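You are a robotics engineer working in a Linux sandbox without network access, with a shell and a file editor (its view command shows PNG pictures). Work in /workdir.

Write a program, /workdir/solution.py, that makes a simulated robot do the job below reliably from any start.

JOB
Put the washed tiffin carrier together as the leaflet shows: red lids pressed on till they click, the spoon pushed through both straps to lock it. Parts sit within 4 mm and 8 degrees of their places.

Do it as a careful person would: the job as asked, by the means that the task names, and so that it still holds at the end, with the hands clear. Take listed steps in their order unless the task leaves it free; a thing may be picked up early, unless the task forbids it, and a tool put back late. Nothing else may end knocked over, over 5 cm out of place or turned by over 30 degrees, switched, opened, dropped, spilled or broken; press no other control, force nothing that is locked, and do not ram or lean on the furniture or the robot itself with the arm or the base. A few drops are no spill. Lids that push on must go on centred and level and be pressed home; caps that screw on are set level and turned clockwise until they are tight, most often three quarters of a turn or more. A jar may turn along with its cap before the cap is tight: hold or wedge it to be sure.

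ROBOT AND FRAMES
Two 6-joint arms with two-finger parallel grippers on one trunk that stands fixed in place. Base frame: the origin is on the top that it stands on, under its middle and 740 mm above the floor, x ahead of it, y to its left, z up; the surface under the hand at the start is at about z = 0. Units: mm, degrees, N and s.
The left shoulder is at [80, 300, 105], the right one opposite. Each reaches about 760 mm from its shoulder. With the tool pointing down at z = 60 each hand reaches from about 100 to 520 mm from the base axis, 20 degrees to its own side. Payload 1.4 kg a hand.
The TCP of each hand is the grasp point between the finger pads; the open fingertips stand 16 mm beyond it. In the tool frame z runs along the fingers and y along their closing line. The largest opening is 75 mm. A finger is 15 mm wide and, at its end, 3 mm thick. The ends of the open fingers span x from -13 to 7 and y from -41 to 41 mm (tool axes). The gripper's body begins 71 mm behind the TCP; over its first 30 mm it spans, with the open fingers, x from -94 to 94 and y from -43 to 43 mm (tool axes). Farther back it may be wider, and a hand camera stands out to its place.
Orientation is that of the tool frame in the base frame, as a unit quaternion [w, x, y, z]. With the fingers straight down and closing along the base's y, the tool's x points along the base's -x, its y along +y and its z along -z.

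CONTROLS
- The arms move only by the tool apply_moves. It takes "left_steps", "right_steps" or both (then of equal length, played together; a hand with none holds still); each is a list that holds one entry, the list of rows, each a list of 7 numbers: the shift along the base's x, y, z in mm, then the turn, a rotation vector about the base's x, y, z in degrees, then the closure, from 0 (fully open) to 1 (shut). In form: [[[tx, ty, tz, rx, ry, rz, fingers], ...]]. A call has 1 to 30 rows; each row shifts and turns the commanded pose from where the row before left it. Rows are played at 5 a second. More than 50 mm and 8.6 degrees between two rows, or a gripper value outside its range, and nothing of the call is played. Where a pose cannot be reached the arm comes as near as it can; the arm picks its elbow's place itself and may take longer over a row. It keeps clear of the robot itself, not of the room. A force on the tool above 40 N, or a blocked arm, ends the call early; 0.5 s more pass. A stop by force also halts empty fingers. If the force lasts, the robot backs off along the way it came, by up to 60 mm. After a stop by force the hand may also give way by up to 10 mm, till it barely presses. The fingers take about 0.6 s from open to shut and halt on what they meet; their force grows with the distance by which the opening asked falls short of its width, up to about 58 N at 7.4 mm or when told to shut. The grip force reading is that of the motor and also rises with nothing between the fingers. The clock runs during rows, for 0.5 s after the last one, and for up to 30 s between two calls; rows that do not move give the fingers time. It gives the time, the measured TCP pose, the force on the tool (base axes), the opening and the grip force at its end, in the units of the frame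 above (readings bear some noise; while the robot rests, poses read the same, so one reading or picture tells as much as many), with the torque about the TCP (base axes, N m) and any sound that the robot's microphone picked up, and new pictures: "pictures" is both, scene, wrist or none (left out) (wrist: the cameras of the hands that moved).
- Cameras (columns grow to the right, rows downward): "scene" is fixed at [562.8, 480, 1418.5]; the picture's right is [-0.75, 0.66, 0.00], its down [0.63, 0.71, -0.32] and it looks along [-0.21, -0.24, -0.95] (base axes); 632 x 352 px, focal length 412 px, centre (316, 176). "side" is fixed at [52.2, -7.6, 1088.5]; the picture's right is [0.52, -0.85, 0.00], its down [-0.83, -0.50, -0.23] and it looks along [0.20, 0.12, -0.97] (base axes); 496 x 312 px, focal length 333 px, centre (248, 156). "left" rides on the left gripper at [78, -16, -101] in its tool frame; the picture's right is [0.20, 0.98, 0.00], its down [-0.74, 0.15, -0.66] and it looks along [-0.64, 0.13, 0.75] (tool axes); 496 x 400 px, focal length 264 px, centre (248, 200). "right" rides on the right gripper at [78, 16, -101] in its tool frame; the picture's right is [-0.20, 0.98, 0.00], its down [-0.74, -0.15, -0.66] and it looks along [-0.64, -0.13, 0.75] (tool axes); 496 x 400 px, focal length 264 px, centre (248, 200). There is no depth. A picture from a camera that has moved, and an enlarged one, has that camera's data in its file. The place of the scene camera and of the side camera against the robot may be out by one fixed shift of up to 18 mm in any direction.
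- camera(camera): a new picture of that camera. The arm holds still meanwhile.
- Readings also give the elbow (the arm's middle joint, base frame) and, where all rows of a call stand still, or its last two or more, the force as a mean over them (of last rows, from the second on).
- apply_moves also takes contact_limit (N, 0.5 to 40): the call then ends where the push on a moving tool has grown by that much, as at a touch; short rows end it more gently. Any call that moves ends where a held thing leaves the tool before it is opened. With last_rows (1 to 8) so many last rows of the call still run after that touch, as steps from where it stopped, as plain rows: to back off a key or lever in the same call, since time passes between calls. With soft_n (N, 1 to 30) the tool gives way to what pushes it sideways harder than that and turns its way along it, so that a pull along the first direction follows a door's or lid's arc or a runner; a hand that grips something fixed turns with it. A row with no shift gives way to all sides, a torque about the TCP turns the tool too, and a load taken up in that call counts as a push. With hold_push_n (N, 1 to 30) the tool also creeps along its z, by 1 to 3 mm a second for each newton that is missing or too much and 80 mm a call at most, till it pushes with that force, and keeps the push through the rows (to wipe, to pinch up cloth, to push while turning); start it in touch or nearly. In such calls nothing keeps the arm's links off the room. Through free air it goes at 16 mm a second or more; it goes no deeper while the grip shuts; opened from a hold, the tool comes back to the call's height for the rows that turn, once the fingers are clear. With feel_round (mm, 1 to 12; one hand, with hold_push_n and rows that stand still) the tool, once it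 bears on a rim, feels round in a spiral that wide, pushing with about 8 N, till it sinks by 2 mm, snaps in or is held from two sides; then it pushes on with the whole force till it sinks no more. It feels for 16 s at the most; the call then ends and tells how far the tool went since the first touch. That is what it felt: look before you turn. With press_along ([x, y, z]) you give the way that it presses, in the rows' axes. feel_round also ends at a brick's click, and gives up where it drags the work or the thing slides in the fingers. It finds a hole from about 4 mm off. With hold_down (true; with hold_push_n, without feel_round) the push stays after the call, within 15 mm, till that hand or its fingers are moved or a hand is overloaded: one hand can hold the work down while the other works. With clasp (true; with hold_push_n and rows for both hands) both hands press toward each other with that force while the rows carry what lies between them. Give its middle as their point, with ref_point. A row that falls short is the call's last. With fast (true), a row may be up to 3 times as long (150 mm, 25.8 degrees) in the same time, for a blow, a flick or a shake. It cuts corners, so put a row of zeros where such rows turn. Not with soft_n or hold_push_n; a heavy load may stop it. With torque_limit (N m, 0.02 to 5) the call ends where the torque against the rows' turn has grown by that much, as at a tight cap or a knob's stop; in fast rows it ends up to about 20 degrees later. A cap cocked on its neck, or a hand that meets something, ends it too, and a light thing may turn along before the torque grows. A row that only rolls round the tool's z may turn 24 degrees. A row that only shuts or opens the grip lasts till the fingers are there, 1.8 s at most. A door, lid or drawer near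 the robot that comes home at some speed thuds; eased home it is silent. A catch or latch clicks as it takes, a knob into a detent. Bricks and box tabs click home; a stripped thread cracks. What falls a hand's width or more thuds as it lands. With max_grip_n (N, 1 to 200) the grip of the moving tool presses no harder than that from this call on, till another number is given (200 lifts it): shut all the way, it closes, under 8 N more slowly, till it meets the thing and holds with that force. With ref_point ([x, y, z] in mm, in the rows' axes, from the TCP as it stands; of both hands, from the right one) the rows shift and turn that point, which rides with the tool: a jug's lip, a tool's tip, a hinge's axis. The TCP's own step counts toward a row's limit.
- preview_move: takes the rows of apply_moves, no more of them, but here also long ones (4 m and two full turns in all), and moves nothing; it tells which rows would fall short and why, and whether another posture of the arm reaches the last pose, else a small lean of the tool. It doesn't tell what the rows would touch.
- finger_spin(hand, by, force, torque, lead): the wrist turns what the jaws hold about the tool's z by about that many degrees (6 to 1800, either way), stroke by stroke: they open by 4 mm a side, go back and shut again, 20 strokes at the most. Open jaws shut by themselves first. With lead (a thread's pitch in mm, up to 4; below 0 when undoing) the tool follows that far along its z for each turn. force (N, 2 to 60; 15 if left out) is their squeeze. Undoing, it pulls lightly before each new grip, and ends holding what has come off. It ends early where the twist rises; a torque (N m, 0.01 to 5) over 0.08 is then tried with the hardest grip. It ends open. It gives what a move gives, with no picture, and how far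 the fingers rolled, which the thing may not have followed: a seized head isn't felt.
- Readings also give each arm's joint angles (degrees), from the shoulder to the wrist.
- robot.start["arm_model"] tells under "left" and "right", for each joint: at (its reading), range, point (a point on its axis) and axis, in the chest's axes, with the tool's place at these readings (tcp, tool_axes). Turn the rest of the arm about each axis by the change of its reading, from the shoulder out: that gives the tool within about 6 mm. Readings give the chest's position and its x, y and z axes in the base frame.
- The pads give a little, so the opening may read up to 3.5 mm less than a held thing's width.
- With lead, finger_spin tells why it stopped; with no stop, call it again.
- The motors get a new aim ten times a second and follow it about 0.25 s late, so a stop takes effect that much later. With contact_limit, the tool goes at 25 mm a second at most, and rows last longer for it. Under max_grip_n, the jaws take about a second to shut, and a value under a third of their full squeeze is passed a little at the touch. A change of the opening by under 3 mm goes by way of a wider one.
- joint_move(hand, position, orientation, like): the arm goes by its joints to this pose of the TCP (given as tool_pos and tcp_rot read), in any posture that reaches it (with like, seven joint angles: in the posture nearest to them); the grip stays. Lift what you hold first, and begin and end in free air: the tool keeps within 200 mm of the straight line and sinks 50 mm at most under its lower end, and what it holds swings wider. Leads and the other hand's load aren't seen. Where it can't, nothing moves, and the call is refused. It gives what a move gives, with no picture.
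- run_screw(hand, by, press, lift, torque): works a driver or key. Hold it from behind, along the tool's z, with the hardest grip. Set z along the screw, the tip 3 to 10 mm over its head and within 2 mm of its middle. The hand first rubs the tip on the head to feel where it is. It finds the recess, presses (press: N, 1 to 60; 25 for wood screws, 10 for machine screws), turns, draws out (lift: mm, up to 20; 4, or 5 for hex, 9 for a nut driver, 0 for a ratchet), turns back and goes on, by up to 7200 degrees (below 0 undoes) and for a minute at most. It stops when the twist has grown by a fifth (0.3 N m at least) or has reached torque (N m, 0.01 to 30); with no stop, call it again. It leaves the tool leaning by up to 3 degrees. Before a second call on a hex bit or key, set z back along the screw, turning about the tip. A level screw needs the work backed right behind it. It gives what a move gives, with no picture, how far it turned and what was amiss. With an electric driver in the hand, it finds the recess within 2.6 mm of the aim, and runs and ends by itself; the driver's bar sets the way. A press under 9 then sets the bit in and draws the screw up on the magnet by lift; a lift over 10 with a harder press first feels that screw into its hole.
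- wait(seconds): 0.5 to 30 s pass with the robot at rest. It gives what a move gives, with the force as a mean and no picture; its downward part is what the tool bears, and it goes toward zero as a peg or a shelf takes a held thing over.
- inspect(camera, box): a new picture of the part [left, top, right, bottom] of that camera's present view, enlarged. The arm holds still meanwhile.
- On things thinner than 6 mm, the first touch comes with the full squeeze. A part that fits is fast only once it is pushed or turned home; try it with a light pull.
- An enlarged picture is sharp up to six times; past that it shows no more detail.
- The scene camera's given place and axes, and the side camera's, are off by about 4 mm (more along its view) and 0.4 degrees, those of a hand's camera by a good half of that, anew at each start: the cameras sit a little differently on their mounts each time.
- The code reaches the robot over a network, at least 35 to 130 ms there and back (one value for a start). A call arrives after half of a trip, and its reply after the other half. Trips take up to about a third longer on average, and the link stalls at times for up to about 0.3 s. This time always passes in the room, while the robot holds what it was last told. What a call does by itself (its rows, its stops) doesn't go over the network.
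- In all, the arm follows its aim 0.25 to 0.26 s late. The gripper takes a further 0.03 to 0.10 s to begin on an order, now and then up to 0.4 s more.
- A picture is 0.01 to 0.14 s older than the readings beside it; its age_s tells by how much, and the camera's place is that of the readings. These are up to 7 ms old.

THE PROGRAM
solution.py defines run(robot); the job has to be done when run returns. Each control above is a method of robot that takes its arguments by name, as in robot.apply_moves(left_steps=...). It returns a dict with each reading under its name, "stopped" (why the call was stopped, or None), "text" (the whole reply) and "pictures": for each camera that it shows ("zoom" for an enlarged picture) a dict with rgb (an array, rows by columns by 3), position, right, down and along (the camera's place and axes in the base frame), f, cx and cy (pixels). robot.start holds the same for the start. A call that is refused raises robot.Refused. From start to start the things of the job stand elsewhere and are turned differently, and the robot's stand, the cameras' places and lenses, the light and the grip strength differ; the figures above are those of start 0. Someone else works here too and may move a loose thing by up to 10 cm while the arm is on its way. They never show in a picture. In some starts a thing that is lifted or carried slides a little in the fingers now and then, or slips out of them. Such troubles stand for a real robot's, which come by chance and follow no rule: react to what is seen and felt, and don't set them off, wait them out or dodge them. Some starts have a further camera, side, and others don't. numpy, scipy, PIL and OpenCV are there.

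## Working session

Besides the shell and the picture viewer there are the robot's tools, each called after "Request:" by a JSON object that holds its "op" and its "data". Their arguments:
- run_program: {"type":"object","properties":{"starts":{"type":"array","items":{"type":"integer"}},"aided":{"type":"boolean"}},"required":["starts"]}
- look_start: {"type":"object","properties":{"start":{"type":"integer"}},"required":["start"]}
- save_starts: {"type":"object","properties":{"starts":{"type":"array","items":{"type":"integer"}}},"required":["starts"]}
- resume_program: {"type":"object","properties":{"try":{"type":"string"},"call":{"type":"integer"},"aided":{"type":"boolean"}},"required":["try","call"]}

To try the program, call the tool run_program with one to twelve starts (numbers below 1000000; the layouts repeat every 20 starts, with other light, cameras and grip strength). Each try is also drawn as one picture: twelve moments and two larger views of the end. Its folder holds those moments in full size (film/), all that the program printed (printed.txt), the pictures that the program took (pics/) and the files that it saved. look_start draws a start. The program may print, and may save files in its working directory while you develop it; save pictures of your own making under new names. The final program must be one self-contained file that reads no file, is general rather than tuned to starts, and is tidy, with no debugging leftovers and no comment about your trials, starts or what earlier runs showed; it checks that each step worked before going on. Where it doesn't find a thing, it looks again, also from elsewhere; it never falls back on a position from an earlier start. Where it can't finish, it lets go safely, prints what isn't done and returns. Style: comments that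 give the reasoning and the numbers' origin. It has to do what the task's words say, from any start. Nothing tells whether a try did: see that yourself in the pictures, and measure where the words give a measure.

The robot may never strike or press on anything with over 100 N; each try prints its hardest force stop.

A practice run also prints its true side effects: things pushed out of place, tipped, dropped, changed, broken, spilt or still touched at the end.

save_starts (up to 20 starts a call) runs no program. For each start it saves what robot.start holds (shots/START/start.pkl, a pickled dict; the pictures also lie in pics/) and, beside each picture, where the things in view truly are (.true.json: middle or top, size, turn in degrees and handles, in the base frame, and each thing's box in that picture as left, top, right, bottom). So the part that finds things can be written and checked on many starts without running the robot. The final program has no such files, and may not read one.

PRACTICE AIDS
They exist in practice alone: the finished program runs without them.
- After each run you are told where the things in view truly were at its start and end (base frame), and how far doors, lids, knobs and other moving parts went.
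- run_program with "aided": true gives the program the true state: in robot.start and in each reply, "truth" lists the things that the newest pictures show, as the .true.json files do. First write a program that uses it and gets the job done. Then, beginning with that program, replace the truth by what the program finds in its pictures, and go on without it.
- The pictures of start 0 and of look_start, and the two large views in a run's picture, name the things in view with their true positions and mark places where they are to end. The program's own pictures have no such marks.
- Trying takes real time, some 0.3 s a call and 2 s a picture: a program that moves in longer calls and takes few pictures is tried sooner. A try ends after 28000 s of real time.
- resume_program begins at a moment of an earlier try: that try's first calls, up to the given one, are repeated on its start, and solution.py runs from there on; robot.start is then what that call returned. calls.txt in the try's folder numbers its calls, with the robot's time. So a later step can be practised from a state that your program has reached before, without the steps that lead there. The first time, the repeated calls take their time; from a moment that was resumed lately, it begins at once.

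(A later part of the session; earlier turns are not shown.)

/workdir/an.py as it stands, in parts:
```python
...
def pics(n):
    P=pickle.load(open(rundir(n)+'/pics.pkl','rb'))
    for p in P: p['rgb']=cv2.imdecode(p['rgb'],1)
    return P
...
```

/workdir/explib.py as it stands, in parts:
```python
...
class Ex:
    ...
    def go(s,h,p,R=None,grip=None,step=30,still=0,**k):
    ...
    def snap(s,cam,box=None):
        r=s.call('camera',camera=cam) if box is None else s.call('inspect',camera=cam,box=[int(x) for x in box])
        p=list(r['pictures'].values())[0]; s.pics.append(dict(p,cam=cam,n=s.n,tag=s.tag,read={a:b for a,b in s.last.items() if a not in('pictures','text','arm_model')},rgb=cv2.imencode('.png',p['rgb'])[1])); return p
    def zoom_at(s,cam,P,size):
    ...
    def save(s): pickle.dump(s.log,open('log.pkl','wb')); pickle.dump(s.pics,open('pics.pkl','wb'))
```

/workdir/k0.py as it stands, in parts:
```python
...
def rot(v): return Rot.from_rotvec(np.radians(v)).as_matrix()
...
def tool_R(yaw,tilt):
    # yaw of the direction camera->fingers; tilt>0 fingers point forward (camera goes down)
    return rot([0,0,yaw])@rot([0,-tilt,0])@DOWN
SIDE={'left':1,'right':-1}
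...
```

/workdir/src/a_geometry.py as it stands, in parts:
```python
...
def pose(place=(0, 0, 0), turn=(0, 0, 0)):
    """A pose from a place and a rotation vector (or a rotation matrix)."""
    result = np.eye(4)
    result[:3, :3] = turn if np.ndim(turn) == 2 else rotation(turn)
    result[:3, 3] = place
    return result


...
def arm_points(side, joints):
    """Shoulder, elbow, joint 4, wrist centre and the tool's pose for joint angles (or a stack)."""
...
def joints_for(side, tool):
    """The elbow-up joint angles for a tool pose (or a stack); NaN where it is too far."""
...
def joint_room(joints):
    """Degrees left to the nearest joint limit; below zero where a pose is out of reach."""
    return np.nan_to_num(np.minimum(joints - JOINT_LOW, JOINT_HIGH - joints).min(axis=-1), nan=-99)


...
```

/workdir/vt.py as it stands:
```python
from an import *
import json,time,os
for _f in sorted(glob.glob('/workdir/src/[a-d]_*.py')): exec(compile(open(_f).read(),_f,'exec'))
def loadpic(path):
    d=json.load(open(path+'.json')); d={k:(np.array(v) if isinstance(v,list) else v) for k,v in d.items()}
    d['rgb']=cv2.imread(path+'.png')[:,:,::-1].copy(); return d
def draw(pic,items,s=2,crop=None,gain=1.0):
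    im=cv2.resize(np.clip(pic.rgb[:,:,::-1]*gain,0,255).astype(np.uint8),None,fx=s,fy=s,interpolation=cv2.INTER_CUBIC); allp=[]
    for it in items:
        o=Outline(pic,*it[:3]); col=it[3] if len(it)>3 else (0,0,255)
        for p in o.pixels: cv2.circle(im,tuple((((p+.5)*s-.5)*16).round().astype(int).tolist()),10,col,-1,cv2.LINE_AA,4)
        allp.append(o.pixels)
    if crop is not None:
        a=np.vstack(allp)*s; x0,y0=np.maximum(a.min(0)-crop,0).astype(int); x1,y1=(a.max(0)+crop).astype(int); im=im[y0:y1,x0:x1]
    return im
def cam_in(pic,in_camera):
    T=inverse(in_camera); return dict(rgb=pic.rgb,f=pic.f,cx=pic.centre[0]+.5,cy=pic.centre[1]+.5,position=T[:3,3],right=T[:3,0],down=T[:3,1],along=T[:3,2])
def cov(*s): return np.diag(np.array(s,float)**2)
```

View /workdir/start0/pics/000_scene.png

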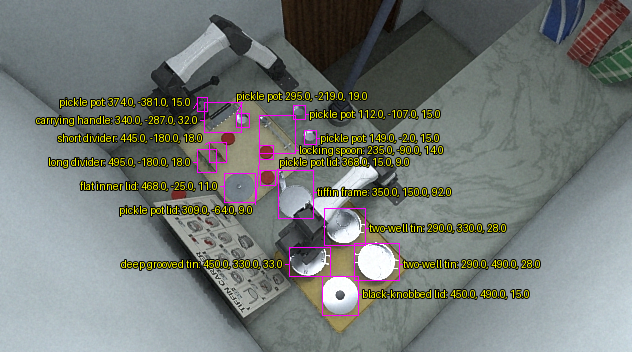

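```bash
cd /workdir && cat e2.py; cat cal3.py; ls runs runs/003_start10/pics | head -100; cat shots/13/pics/*scene.true.json | head -60
```

```text
def run(robot):
    e=Ex(robot)
    try:
        t=time.time()
        # dead band: slow ramps
        p0=np.array([350,-250,130.]); e.go('right',p0,tool_R(0,10))
        e.tag='ramp'
        for ax in range(3):
            for d in list(range(1,9))+list(range(7,-9,-1))+list(range(-7,1)):
                e.go('right',p0+np.eye(3)[ax]*d*1.5)
        print('ramp',e.n,time.time()-t)
        # dither in joint space
        rng=np.random.default_rng(0)
        for k in range(12):
            p=p0+rng.uniform(-40,40,3)*[1,1,.5]; R=tool_R(rng.uniform(-30,30),10); e.go('right',p,R)
            a,A=e.pose('right'); e0=(a-p).round(1),rotvec(A@R.T).round(1)
            q=ik('right',p,R); amp=np.array([1,-1,1.5,-2,2,3.])*(1 if k<6 else 1.5)
            n=8 if k%2 else 14
            poses=[(p,R)]+[fk('right',q+amp*(-1)**i*(1-i/n)) for i in range(n+1)]
            rows=[[*(b[0]-a[0]).tolist(),*rotvec(b[1]@a[1].T).tolist(),0] for a,b in zip(poses,poses[1:])]
            try: e.call('apply_moves',right_steps=[rows],fast=True)
            except robot.Refused as x: print(x); continue
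            a,A=e.pose('right'); print('dither',n,*e0,(a-p).round(1),rotvec(A@R.T).round(1),(ik('right',a,A)-q).round(2))
        # hand geometry
        e.tag='hand'
        e.go('right',[330,-200,300],tool_R(20,50))
        for p,R,g in (([300,-60,330],tool_R(50,70),0),([300,-60,330],tool_R(50,70),1),([300,-60,330],tool_R(50,70)@rot([0,0,50]),1),([300,-60,330],tool_R(50,70)@rot([0,0,100]),0),([300,-60,330],tool_R(50,70)@rot([0,0,-50]),0),([300,-60,330],tool_R(50,70)@rot([0,0,-100]),0),([300,-60,330],tool_R(50,70)@rot([0,0,-100]),1)):
            e.go('right',p,R,grip=g,still=3)
            a,A=e.pose('right')
            e.zoom_at('scene',a-70*A[:,2],270); e.zoom_at('side',a-70*A[:,2],270)
        print(time.time()-t)
    finally: e.save()
exec(open('cal2.py').read().split('for st,D')[0])
for st,D in res.items():
    D=[d for d in D if d['sup']>.65]
    M=[inverse(tool_of(d['read'],'left'))@d['frame'] for d in D]
    m=np.array([step_between(M[0],x) for x in M]); M0=nudged(M[0],m.mean(0))
    Q=[joints_for(1,d['frame']@inverse(M0)) for d in D]; TQ=np.array([torques(1,q) for q in Q])
    if st==0:
        for d,q,x in list(zip(D,Q,m))[:8]: print(q,d['read']['left_joint angles'],x-m.mean(0))
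    for mode in ('shift','shift+flex','alpha+flex','free+flex','shift+flex+f','free+flex+f'):
        def resid(x,raw=False):
            R=[]
            for d,q,tq in zip(D,Q,TQ):
                dq=x[:6]+(x[12:18]*tq if 'flex' in mode else 0)
                t=tool_pose(1,q+dq)
                if 'shift' in mode: t=shifted(t,x[18:21])
                if 'alpha' in mode: t0=tool_pose(1,q); t[:3,3]=t0[:3,3]+x[21]*(t[:3,3]-t0[:3,3])
                if 'free' in mode: t[:3,3]=tool_pose(1,q+dq+x[22:28])[:3,3]
                cam=nudged(t@M0,x[6:12])
                true=d['true']
                if mode.endswith('+f'): 
                    ic=inverse(true)@d['piv']; ic[:3,3]*=1+x[28]/100; true=d['piv']@inverse(ic)
                e=step_between(inverse(true)@d['piv'],inverse(cam)@d['piv'])
                C=np.linalg.inv(d['info']+1e-4*np.eye(6))+cov(.4,.4,.4,.1,.1,.1)
                R.append(e if raw else np.linalg.solve(np.linalg.cholesky(C),e))
            if raw: return np.array(R)
            return np.concatenate(R+[x[:6]/3,x[6:9]/2,x[9:12]/.3,x[12:18]/[1,.3,.3,2,2,2],x[18:21]/20,x[21:]/5])
        s=least_squares(resid,np.zeros(29),loss='soft_l1'); r=resid(s.x,True)
        print(st,mode,round(s.cost),'rms',np.median(np.abs(r),0)*1.48,'off',s.x[:6],'mount',s.x[6:12],'flex',s.x[13:17],s.x[18:][np.abs(s.x[18:])>1e-4])
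runs:
002_start11
003_start10
004_start10
005_start0
005_start1
005_start13
005_start6

runs/003_start10/pics:
000_left.json
000_left.png
000_right.json
000_right.png
000_scene.json
000_scene.png
000_side.json
000_side.png
003_scene.json
003_scene.png
004_zoom.json
004_zoom.png
005_side.json
005_side.png
006_zoom.json
006_zoom.png
007_zoom.json
007_zoom.png
008_zoom.json
008_zoom.png
010_left.json
010_left.png
011_zoom.json
011_zoom.png
013_left.json
013_left.png
014_zoom.json
014_zoom.png
017_left.json
017_left.png
018_zoom.json
018_zoom.png
020_left.json
020_left.png
021_zoom.json
021_zoom.png
024_left.json
024_left.png
025_zoom.json
025_zoom.png
028_left.json
028_left.png
029_zoom.json
029_zoom.png
031_zoom.json
031_zoom.png
033_right.json
033_right.png
034_zoom.json
034_zoom.png
036_right.json
036_right.png
037_zoom.json
037_zoom.png
040_right.json
040_right.png
041_zoom.json
041_zoom.png
043_right.json
043_right.png
044_zoom.json
044_zoom.png
046_right.json
046_right.png
047_zoom.json
047_zoom.png
048_zoom.json
048_zoom.png
{"time_s": 0.0, "things": [{"name": "tiffin frame", "centre": [350.0, 150.0, 92.0], "size": [136.0, 121.0, 184.0], "yaw": -90.0, "tilt": 0, "foot_top_z": [0.0, 184.0], "box": [273, 168, 313, 217]}, {"name": "two-well tin", "centre": [290.0, 330.0, 28.0], "size": [146.0, 120.0, 48.0], "yaw": -50.0, "tilt": 0, "foot_top_z": [4.0, 52.0], "box": [332, 198, 371, 237]}, {"name": "pickle pot", "centre": [318.0, -228.0, 19.0], "size": [45.0, 45.0, 30.0], "yaw": 66.0, "tilt": 0, "foot_top_z": [4.0, 34.0], "box": [216, 122, 230, 137]}, {"name": "pickle pot", "centre": [456.0, -279.0, 19.0], "size": [45.0, 45.0, 30.0], "yaw": -14.0, "tilt": 0, "foot_top_z": [4.0, 34.0], "box": [178, 140, 194, 155]}, {"name": "two-well tin", "centre": [290.0, 490.0, 28.0], "size":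 [146.0, 120.0, 48.0], "yaw": -50.0, "tilt": 0, "foot_top_z": [4.0, 52.0], "box": [365, 229, 413, 268]}, {"name": "pickle pot", "centre": [102.0, -139.0, 15.0], "size": [45.0, 45.0, 30.0], "yaw": -89.0, "tilt": 0, "foot_top_z": [0.0, 30.0], "box": [274, 98, 287, 112]}, {"name": "pickle pot", "centre": [294.0, -368.0, 15.0], "size": [45.0, 45.0, 30.0], "yaw": -177.0, "tilt": 0, "foot_top_z": [0.0, 30.0], "box": [195, 98, 209, 112]}, {"name": "deep grooved tin", "centre": [450.0, 330.0, 33.0], "size": [146.0, 120.0, 57.0], "yaw": -50.0, "tilt": 0, "foot_top_z": [4.0, 61.0], "box": [301, 247, 341, 276]}, {"name": "long divider", "centre": [495.0, -180.0, 18.0], "size": [104.0, 3.0, 28.0], "yaw": -90.0, "tilt": 0, "foot_top_z": [4.0, 32.0], "box": [186, 162, 209, 182]}, {"name": "short divider", "centre": [445.0, -180.0, 18.0], "size": [92.0, 3.0, 28.0], "yaw": -90.0, "tilt": 0, "foot_top_z": [4.0, 32.0], "box": [197, 153, 218, 171]}, {"name": "flat inner lid", "centre": [468.0, -25.0, 11.0], "size": [111.0, 111.0, 14.0], "yaw": -90.0, "tilt": 0, "foot_top_z": [4.0, 18.0], "box": [219, 179, 251, 210]}, {"name": "black-knobbed lid", "centre": [450.0, 490.0, 15.0], "size": [121.0, 121.0, 21.0], "yaw": -90.0, "tilt": 0, "foot_top_z": [4.0, 25.0], "box": [338, 270, 377, 311]}, {"name": "carrying handle", "centre": [340.0, -287.0, 32.0], "size": [151.0, 32.0, 56.0], "yaw": 0.0, "tilt": 0, "foot_top_z": [4.0, 60.0], "box": [191, 110, 226, 143]}, {"name": "locking spoon", "centre": [235.0, -90.0, 14.0], "size": [201.0, 27.0, 6.0], "yaw": -90.0, "tilt": 0, "foot_top_z": [11.0, 17.0], "box": [246, 120, 287, 152]}, {"name": "pickle pot lid", "centre": [337.0, -80.0, 9.0], "size": [52.0, 52.0, 10.0], "yaw": 46.0, "tilt": 0, "foot_top_z": [4.0, 15.0], "box": [242, 151, 257, 165]}, {"name":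 "pickle pot lid", "centre": [599.0, -136.0, 5.0], "size": [52.0, 52.0, 10.0], "yaw": 174.0, "tilt": 0, "foot_top_z": [0.0, 11.0], "box": [177, 195, 193, 210]}]}
```

```bash
cd /workdir && cat k0.py && cat > e4.py <<'EOF'
def view_pose(cam,target,up=14):
    cam=np.array(cam,float); d=np.array(target,float)-cam
    heading=np.degrees(np.arctan2(d[1],d[0])); ang=np.degrees(np.arctan2(np.hypot(*d[:2]),-d[2]))
    R=rot([0,0,heading])@rot([0,180-(ang+up-40),0])
    return cam-R@np.array([78,0,-101.]),R
VIEWS=[
 ('right',(330,-150,150),(350,150,95),[((350,84,170),45),((350,216,170),45),((350,150,10),150),((350,84,10),60)]),
 ('right',(150,-70,130),(350,150,95),[((350,84,165),50),((350,150,10),150),((350,216,10),60)]),
 ('right',(250,-60,300),(350,150,60),[((350,150,10),150),((350,84,170),60)]),
 ('right',(130,-110,230),(235,-90,14),[((235,-150,14),100),((235,-90,14),100),((235,-30,14),100)]),
 ('right',(190,-200,90),(340,-287,30),[((340,-287,30),170),((280,-287,10),70)]),
 ('right',(330,-110,110),(340,-287,30),[((340,-287,30),170),((290,-287,25),80),((318,-228,19),70)]),
 ('right',(330,-230,240),(340,-287,30),[((340,-287,30),170),((280,-287,10),70),((318,-228,19),70)]),
 ('right',(290,-180,110),(470,-180,18),[((470,-180,18),130)]),
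 ('right',(400,-180,230),(470,-180,18),[((470,-180,18),130)]),
 ('right',(290,-110,85),(468,-25,11),[((468,-25,11),130),((468,-25,11),50)]),
 ('right',(180,-140,85),(337,-80,9),[((337,-80,9),70)]),
 ('left',(110,150,150),(350,150,95),[((350,150,10),150),((350,84,165),50),((350,216,165),50)]),
 ('left',(130,400,110),(290,330,28),[((290,330,28),160),((290,490,28),160)]),
 ('left',(270,480,120),(450,490,15),[((450,490,15),140),((450,490,15),60)]),
 ('left',(330,400,230),(450,330,30),[((450,330,30),150)]),
 ('left',(340,290,200),(450,330,30),[((450,330,30),150)]),
]
def run(robot):
    e=Ex(robot)
    try:
        for h,cam,target,zooms in VIEWS:
            p,R=view_pose(cam,target)
            a,A=e.cmd[h]
            e.go(h,[a[0],a[1],max(a[2],130)]); e.go(h,[p[0],p[1],max(p[2],130)],R); e.go(h,p,R,still=3)
            e.snap(h)
            for P,s in zooms: e.zoom_at(h,P,s*1.35)
            if cam==(180,-140,85): e.go(h,[p[0],p[1],130]); e.go(h,[350,-280,130],tool_R(0,10))
    finally: e.save()
EOF
cat > tmp/chk.py <<'EOF'
import sys; sys.path.insert(0,'/workdir')
from vt import *
exec(open('/workdir/e4.py').read())
for h,cam,t,z in VIEWS:
    p,R=view_pose(cam,t); q=joints_for(SIDE[h],pose(p,R)); pts=arm_points(SIDE[h],q)
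    print(h,cam,'tcp',p.round(),'q',q.round(),'room',joint_room(q).round(),'elbow',pts[1].round(),'wrist',pts[3].round())
EOF
python3 tmp/chk.py
```

```text
import numpy as np
from scipy.spatial.transform import Rotation as Rot
def rot(v): return Rot.from_rotvec(np.radians(v)).as_matrix()
def rotvec(R): return np.degrees(Rot.from_matrix(R).as_rotvec())
def from_quat(q): return Rot.from_quat([q[1],q[2],q[3],q[0]]).as_matrix()
def to_quat(R):
    q=Rot.from_matrix(R).as_quat(); return [float(q[3]),float(q[0]),float(q[1]),float(q[2])]
DOWN=np.diag([-1.,1,-1])
def tool_R(yaw,tilt):
    # yaw of the direction camera->fingers; tilt>0 fingers point forward (camera goes down)
    return rot([0,0,yaw])@rot([0,-tilt,0])@DOWN
SIDE={'left':1,'right':-1}
L1,L2,L3=264.0,252.2,74.0
FA=13.76
def ik(hand,p,R):
    s=SIDE[hand]
    W=np.asarray(p)-44.1*R[:,0]-166.3*R[:,2]
    d=W-[60,300*s,105]
    a=np.arctan2(d[1],d[0]); u=np.array([np.cos(a),np.sin(a),0]); v=np.array([-u[1],u[0],0])
    z=R[:,2]; lat=np.arcsin(np.clip(z@v,-1,1)); pit=np.arctan2(z@u,z[2])%(2*np.pi)
    link=np.sin(pit)*u+np.array([0,0,np.cos(pit)])
    r=d@u-20-L3*np.sin(pit); h=d[2]-L3*np.cos(pit)
    D=np.hypot(r,h); c=(D*D-L1*L1-L2*L2)/(2*L1*L2)
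    if abs(c)>1: return None
    e=np.arccos(c); q2=np.arctan2(r,h)-np.arctan2(L2*np.sin(e),L1+L2*np.cos(e))
    q3=e+np.radians(FA); q4=pit-q2-q3
    x0=np.cross(v,link); y0=np.cross(z,x0)
    roll=np.arctan2(R[:,0]@y0,R[:,0]@x0)
    q=np.degrees([-s*a,q2,q3,q4,np.pi/2+s*lat,-s*roll])
    return q
LO=np.array([-148,-88,2+FA,-88,2,-118]);HI=np.array([173,118,175,88,178,118])
def margin(q): return -99 if q is None else min((q-LO).min(),(HI-q).min())
def fk(hand,q):
    s=SIDE[hand]; q=np.radians(q); a=-s*q[0]
    u=np.array([np.cos(a),np.sin(a),0]); v=np.array([-u[1],u[0],0]); w=np.array([0,0,1.])
    d=lambda t:np.sin(t)*u+np.cos(t)*w
    link=d(q[1]+q[2]+q[3]); lat=s*(q[4]-np.pi/2)
    W=np.array([60,300*s,105])+20*u+L1*d(q[1])+L2*d(q[1]+q[2]-np.radians(FA))+L3*link
    z=np.cos(lat)*link+np.sin(lat)*v; x0=np.cross(v,link); y0=np.cross(z,x0); r=-s*q[5]
    x=np.cos(r)*x0+np.sin(r)*y0
    return W+44.1*x+166.3*z,np.stack([x,np.cross(z,x),z],1)
right (330, -150, 150) tcp [338. -23. 153.] q [ 32.   1. 109.  32.  49. -39.] room 47.0 elbow [  79. -288.  369.] wrist [ 331. -130.  287.]
right (150, -70, 130) tcp [236.  24. 141.] q [ 68. -16. 131.   9. 107.  11.] room 44.0 elbow [  41. -347.  359.] wrist [157. -62. 268.]
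right (250, -60, 300) tcp [295.  35. 228.] q [55. 36. 30. 96. 87. -9.] room -8.0 elbow [ 162. -156.  317.] wrist [291.  26. 400.]
right (130, -110, 230) tcp [207. -95. 129.] q [ 48.   3. 101.  76.  90.  38.] room 12.0 elbow [  82. -276.  369.] wrist [250. -87. 296.]
right (190, -200, 90) tcp [ 299. -263.   74.] q [ 26. -27. 143.  35. 126.  46.] room 32.0 elbow [ -29. -343.  340.] wrist [ 225. -220.  222.]
right (330, -110, 110) tcp [ 337. -234.   82.] q [ 27.  14. 102.  82. 126. 120.] room -2.0 elbow [ 134. -263.  361.] wrist [ 333. -162.  238.]
right (330, -230, 240) tcp [ 340. -287.  126.] q [-12.   7.  99.  78.  80.  68.] room 10.0 elbow [ 111. -310.  367.] wrist [ 353. -360.  282.]
right (290, -180, 110) tcp [ 413. -180.   76.] q [ 23.   2. 119.  25. 103.  18.] room 56.0 elbow [  86. -289.  369.] wrist [ 348. -180.  236.]
right (400, -180, 230) tcp [ 464. -180.  119.] q [14. nan nan nan 88. 14.] room -99.0 elbow [nan nan nan] wrist [nan nan nan]
right (290, -110, 85) tcp [404. -56.  65.] q [ 38.   8. 118.  11.  98.   9.] room 57.0 elbow [ 105. -265.  366.] wrist [329. -91. 216.]
right (180, -140, 85) tcp [296. -96.  57.] q [ 47. -12. 137.  18. 106.  20.] room 38.0 elbow [  37. -324.  363.] wrist [ 229. -121.  213.]
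left (110, 150, 150) tcp [238. 150. 147.] q [ 63. -32. 131.  52. 134.  51.] room 36.0 elbow [  6. 406. 329.] wrist [136. 150. 286.]
left (130, 400, 110) tcp [244. 350.  80.] q [-33. -37. 143.  50.  58. -50.] room 32.0 elbow [-56. 224. 316.] wrist [180. 378. 237.]
left (270, 480, 120) tcp [391. 487.  79.] q [-34.   6. 111.  32.  74. -26.] room 56.0 elbow [101. 327. 367.] wrist [335. 484. 242.]
left (330, 400, 230) tcp [410. 353. 142.] q [ -7.  20.  76.  77.  85. -37.] room 11.0 elbow [168. 313. 353.] wrist [426. 344. 313.]
left (340, 290, 200) tcp [427. 321. 112.] q [-4. 23. 79. 70. 92. 16.] room 18.0 elbow [182. 309. 348.] wrist [444. 328. 283.]
```

```bash
cd /workdir && sed -i "s/('right',(250,-60,300),(350,150,60)/('right',(220,-80,270),(350,150,60)/; s/('right',(330,-110,110),(340,-287,30)/('right',(300,-110,110),(340,-287,30)/; s/('right',(400,-180,230),(470,-180,18)/('right',(350,-180,210),(470,-180,18)/" e4.py && python3 tmp/chk.py | sed -n '3p;6p;9p' && cat k0.py explib.py e4.py > solution.py
```

```text
right (220, -80, 270) tcp [276.  19. 212.] q [55. 14. 69. 71. 88. -5.] room 17.0 elbow [ 108. -230.  361.] wrist [260.  -9. 382.]
right (300, -110, 110) tcp [ 328. -232.   83.] q [ 29.   8. 108.  77. 128. 111.] room 7.0 elbow [ 111. -271.  366.] wrist [ 311. -160.  239.]
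right (350, -180, 210) tcp [ 438. -180.  118.] q [17. 33. 62. 79. 92. 16.] room 9.0 elbow [ 218. -253.  326.] wrist [ 465. -180.  288.]
```

Request:
{"op": "run_program", "data": {"starts": [13]}}

```text
start 13: the program ran to its end; ended at 81 s after 100 calls; force stops 0; side effects: none; picture: runs/006_start13/film.png
truly, at the start (base frame, mm): tiffin frame middle [350.0, 150.0, 92.0], turned -90.0 degrees; two-well tin middle [290.0, 330.0, 28.0], turned -50.0 degrees; pickle pot middle [318.0, -228.0, 19.0], turned 66.0 degrees; pickle pot middle [456.0, -279.0, 19.0], turned -14.0 degrees; two-well tin middle [290.0, 490.0, 28.0], turned -50.0 degrees; pickle pot middle [102.0, -139.0, 15.0], turned -89.0 degrees; pickle pot middle [294.0, -368.0, 15.0], turned -177.0 degrees; deep grooved tin middle [450.0, 330.0, 33.0], turned -50.0 degrees; long divider middle [495.0, -180.0, 18.0], turned -90.0 degrees; short divider middle [445.0, -180.0, 18.0], turned -90.0 degrees; flat inner lid middle [468.0, -25.0, 11.0], turned -90.0 degrees; black-knobbed lid middle [450.0, 490.0, 15.0], turned -90.0 degrees; carrying handle middle [340.0, -287.0, 32.0], turned 0.0 degrees; locking spoon middle [235.0, -90.0, 14.0], turned -90.0 degrees; pickle pot lid middle [337.0, -80.0, 9.0], turned 46.0 degrees; pickle pot lid middle [599.0, -136.0, 5.0], turned 174.0 degrees
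truly, at the end (base frame, mm): tiffin frame middle [316.0, 133.0, 92.0], turned -58.0 degrees; two-well tin middle [290.0, 330.0, 28.0], turned -50.0 degrees; pickle pot middle [318.0, -228.0, 19.0], turned 66.0 degrees; pickle pot middle [456.0, -279.0, 19.0], turned -14.0 degrees; two-well tin middle [290.0, 490.0, 28.0], turned -50.0 degrees; pickle pot middle [102.0, -139.0, 15.0], turned -89.0 degrees; pickle pot middle [294.0, -368.0, 15.0], turned -177.0 degrees; deep grooved tin middle [450.0, 330.0, 33.0], turned -50.0 degrees; long divider middle [495.0, -180.0, 18.0], turned -90.0 degrees; short divider middle [445.0, -180.0, 18.0], turned -90.0 degrees; flat inner lid middle [468.0, -25.0, 11.0], turned -90.0 degrees; black-knobbed lid middle [450.0, 490.0, 15.0], turned -90.0 degrees; carrying handle middle [340.0, -287.0, 32.0], turned 0.0 degrees; locking spoon middle [235.0, -91.0, 14.0], turned -90.0 degrees; pickle pot lid middle [337.0, -80.0, 9.0], turned 46.0 degrees; pickle pot lid middle [599.0, -136.0, 5.0], turned 174.0 degrees
80 left cmd [243.7 350.3 130. ] err [ -3.5 -97.8   9.6] [-1.  -6.5 13.9] F [-0.4, -1.3, 2.4] q [20.5, -53.4, 0.0, 139.2, 49.4, 98.3, 7.0] ik [98.4  7.1] None ['left hand out of reach, approached as far as the arm can']
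81 left cmd [243.7 350.3  80.3] err [  -4.1 -100.    58.9] [-1.1 -6.3 12.3] F [0.1, -1.6, 2.1] q [20.4, -53.4, 0.0, 139.2, 49.4, 97.1, 5.9] ik [97.   5.9] None ['left hand out of reach, approached as far as the arm can']
97 left cmd [426.6 321.5 130. ] err [ -7.7 -96.5  59.6] [ 7.8 -4.3  2.6] F [-6.6, 2.7, -4.6] q [14.1, 23.9, 0.0, 59.6, 87.4, 103.7, 35.1] ik [103.7  35.1] None ['left hand out of reach, approached as far as the arm can']
```

View /workdir/runs/006_start13/film.png

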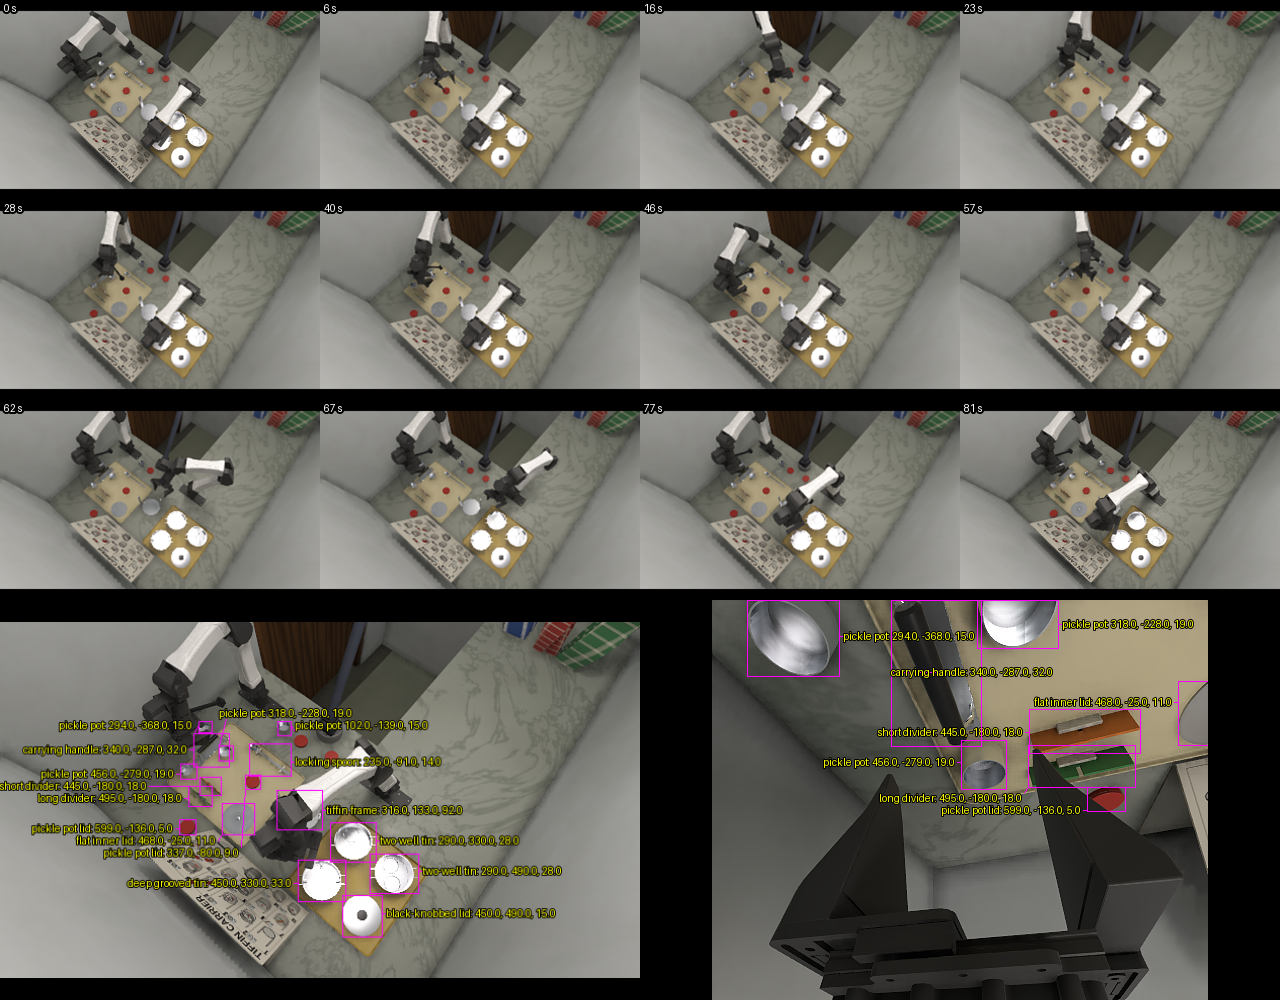

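```bash
cd /workdir && python3 -c "
from an import *
P=pics(6)
for i,p in enumerate(P): print(i,p['n'],p['cam'],p['rgb'].shape[:2],round(p['f']),np.round(p['position']),end=' | ')
ims=[]
for i,p in enumerate(P):
    im=p['rgb'][:,:,::-1].copy(); cv2.imwrite(f'tmp/g{i:02d}.png',im)
"; python3 mont.py tmp/a.png 4 0.8 tmp/g0[0-9].png tmp/g1[01].png; cat mont.py
```

```text
0 4 right (400, 496) 264 [ 311. -151.  152.] | 1 5 right (400, 496) 1578 [ 311. -151.  152.] | 2 6 right (400, 496) 2403 [ 311. -151.  152.] | 3 7 right (400, 496) 720 [ 311. -151.  152.] | 4 8 right (400, 496) 1410 [ 311. -151.  152.] | 5 12 right (400, 496) 264 [138. -62. 131.] | 6 13 right (400, 496) 1532 [138. -62. 131.] | 7 14 right (400, 496) 690 [138. -62. 131.] | 8 15 right (400, 496) 1602 [138. -62. 131.] | 9 19 right (400, 496) 264 [204. -71. 270.] | 10 20 right (400, 496) 682 [204. -71. 270.] | 11 21 right (400, 496) 1162 [204. -71. 270.] | 12 25 right (400, 496) 264 [127. -93. 230.] | 13 26 right (400, 496) 691 [127. -93. 230.] | 14 27 right (400, 496) 691 [127. -93. 230.] | 15 28 right (400, 496) 686 [127. -93. 230.] | 16 32 right (400, 496) 264 [ 195. -186.   92.] | 17 33 right (400, 496) 355 [ 195. -186.   92.] | 18 34 right (400, 496) 645 [ 195. -186.   92.] | 19 38 right (400, 496) 264 [ 314. -108.  114.] | 20 39 right (400, 496) 376 [ 314. -108.  114.] | 21 40 right (400, 496) 696 [ 314. -108.  114.] | 22 41 right (400, 496) 701 [ 314. -108.  114.] | 23 45 right (400, 496) 264 [ 348. -227.  241.] | 24 46 right (400, 496) 393 [ 348. -227.  241.] | 25 47 right (400, 496) 970 [ 348. -227.  241.] | 26 48 right (400, 496) 997 [ 348. -227.  241.] | 27 52 right (400, 496) 264 [ 288. -162.  112.] | 28 53 right (400, 496) 458 [ 288. -162.  112.] | 29 57 right (400, 496) 264 [ 348. -163.  211.] |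 30 58 right (400, 496) 508 [ 348. -163.  211.] | 31 62 right (400, 496) 264 [282. -93.  87.] | 32 63 right (400, 496) 470 [282. -93.  87.] | 33 64 right (400, 496) 1215 [282. -93.  87.] | 34 68 right (400, 496) 264 [ 171. -125.   87.] | 35 69 right (400, 496) 777 [ 171. -125.   87.] | 36 75 left (400, 496) 264 [109. 131. 152.] | 37 76 left (400, 496) 583 [109. 131. 152.] | 38 77 left (400, 496) 1391 [109. 131. 152.] | 39 78 left (400, 496) 1489 [109. 131. 152.] | 40 82 left (400, 496) 264 [113. 257. 154.] | 41 83 left (400, 496) 496 [113. 257. 154.] | 42 84 left (400, 496) 442 [113. 257. 154.] | 43 88 left (400, 496) 264 [268. 337. 164.] | 44 89 left (400, 496) 548 [268. 337. 164.] | 45 90 left (400, 496) 1229 [268. 337. 164.] | 46 94 left (400, 496) 264 [299. 262. 276.] | 47 95 left (400, 496) 615 [299. 262. 276.] | 48 99 left (400, 496) 264 [333. 161. 245.] | 49 100 left (400, 496) 554 [333. 161. 245.] | import sys,cv2,numpy as np
def mont(out,files,cols=2,scale=1.0,label=True):
    ims=[cv2.imread(f) if isinstance(f,str) else f for f in files]
    ims=[cv2.resize(i,None,fx=scale,fy=scale,interpolation=cv2.INTER_CUBIC if scale>1 else cv2.INTER_AREA) for i in ims]
    h=max(i.shape[0] for i in ims); w=max(i.shape[1] for i in ims)
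    rows=(len(ims)+cols-1)//cols
    o=np.zeros((rows*h,cols*w,3),np.uint8)
    for k,i in enumerate(ims):
        if label and isinstance(files[k],str): cv2.putText(i,files[k].split('/')[-1][:-4],(3,12),0,0.4,(0,255,255),1)
        o[k//cols*h:k//cols*h+i.shape[0],k%cols*w:k%cols*w+i.shape[1]]=i
    cv2.imwrite(out,o)
if __name__=='__main__':
    mont(sys.argv[1],sys.argv[4:],int(sys.argv[2]),float(sys.argv[3]))
```

```bash
cd /workdir && python3 mont.py tmp/a.png 3 1.0 tmp/g0[0-8].png;  python3 mont.py tmp/b.png 3 1.0 tmp/g09.png tmp/g1[01].png tmp/g1[345].png tmp/g3[789].png
```

```text
(no output)
```

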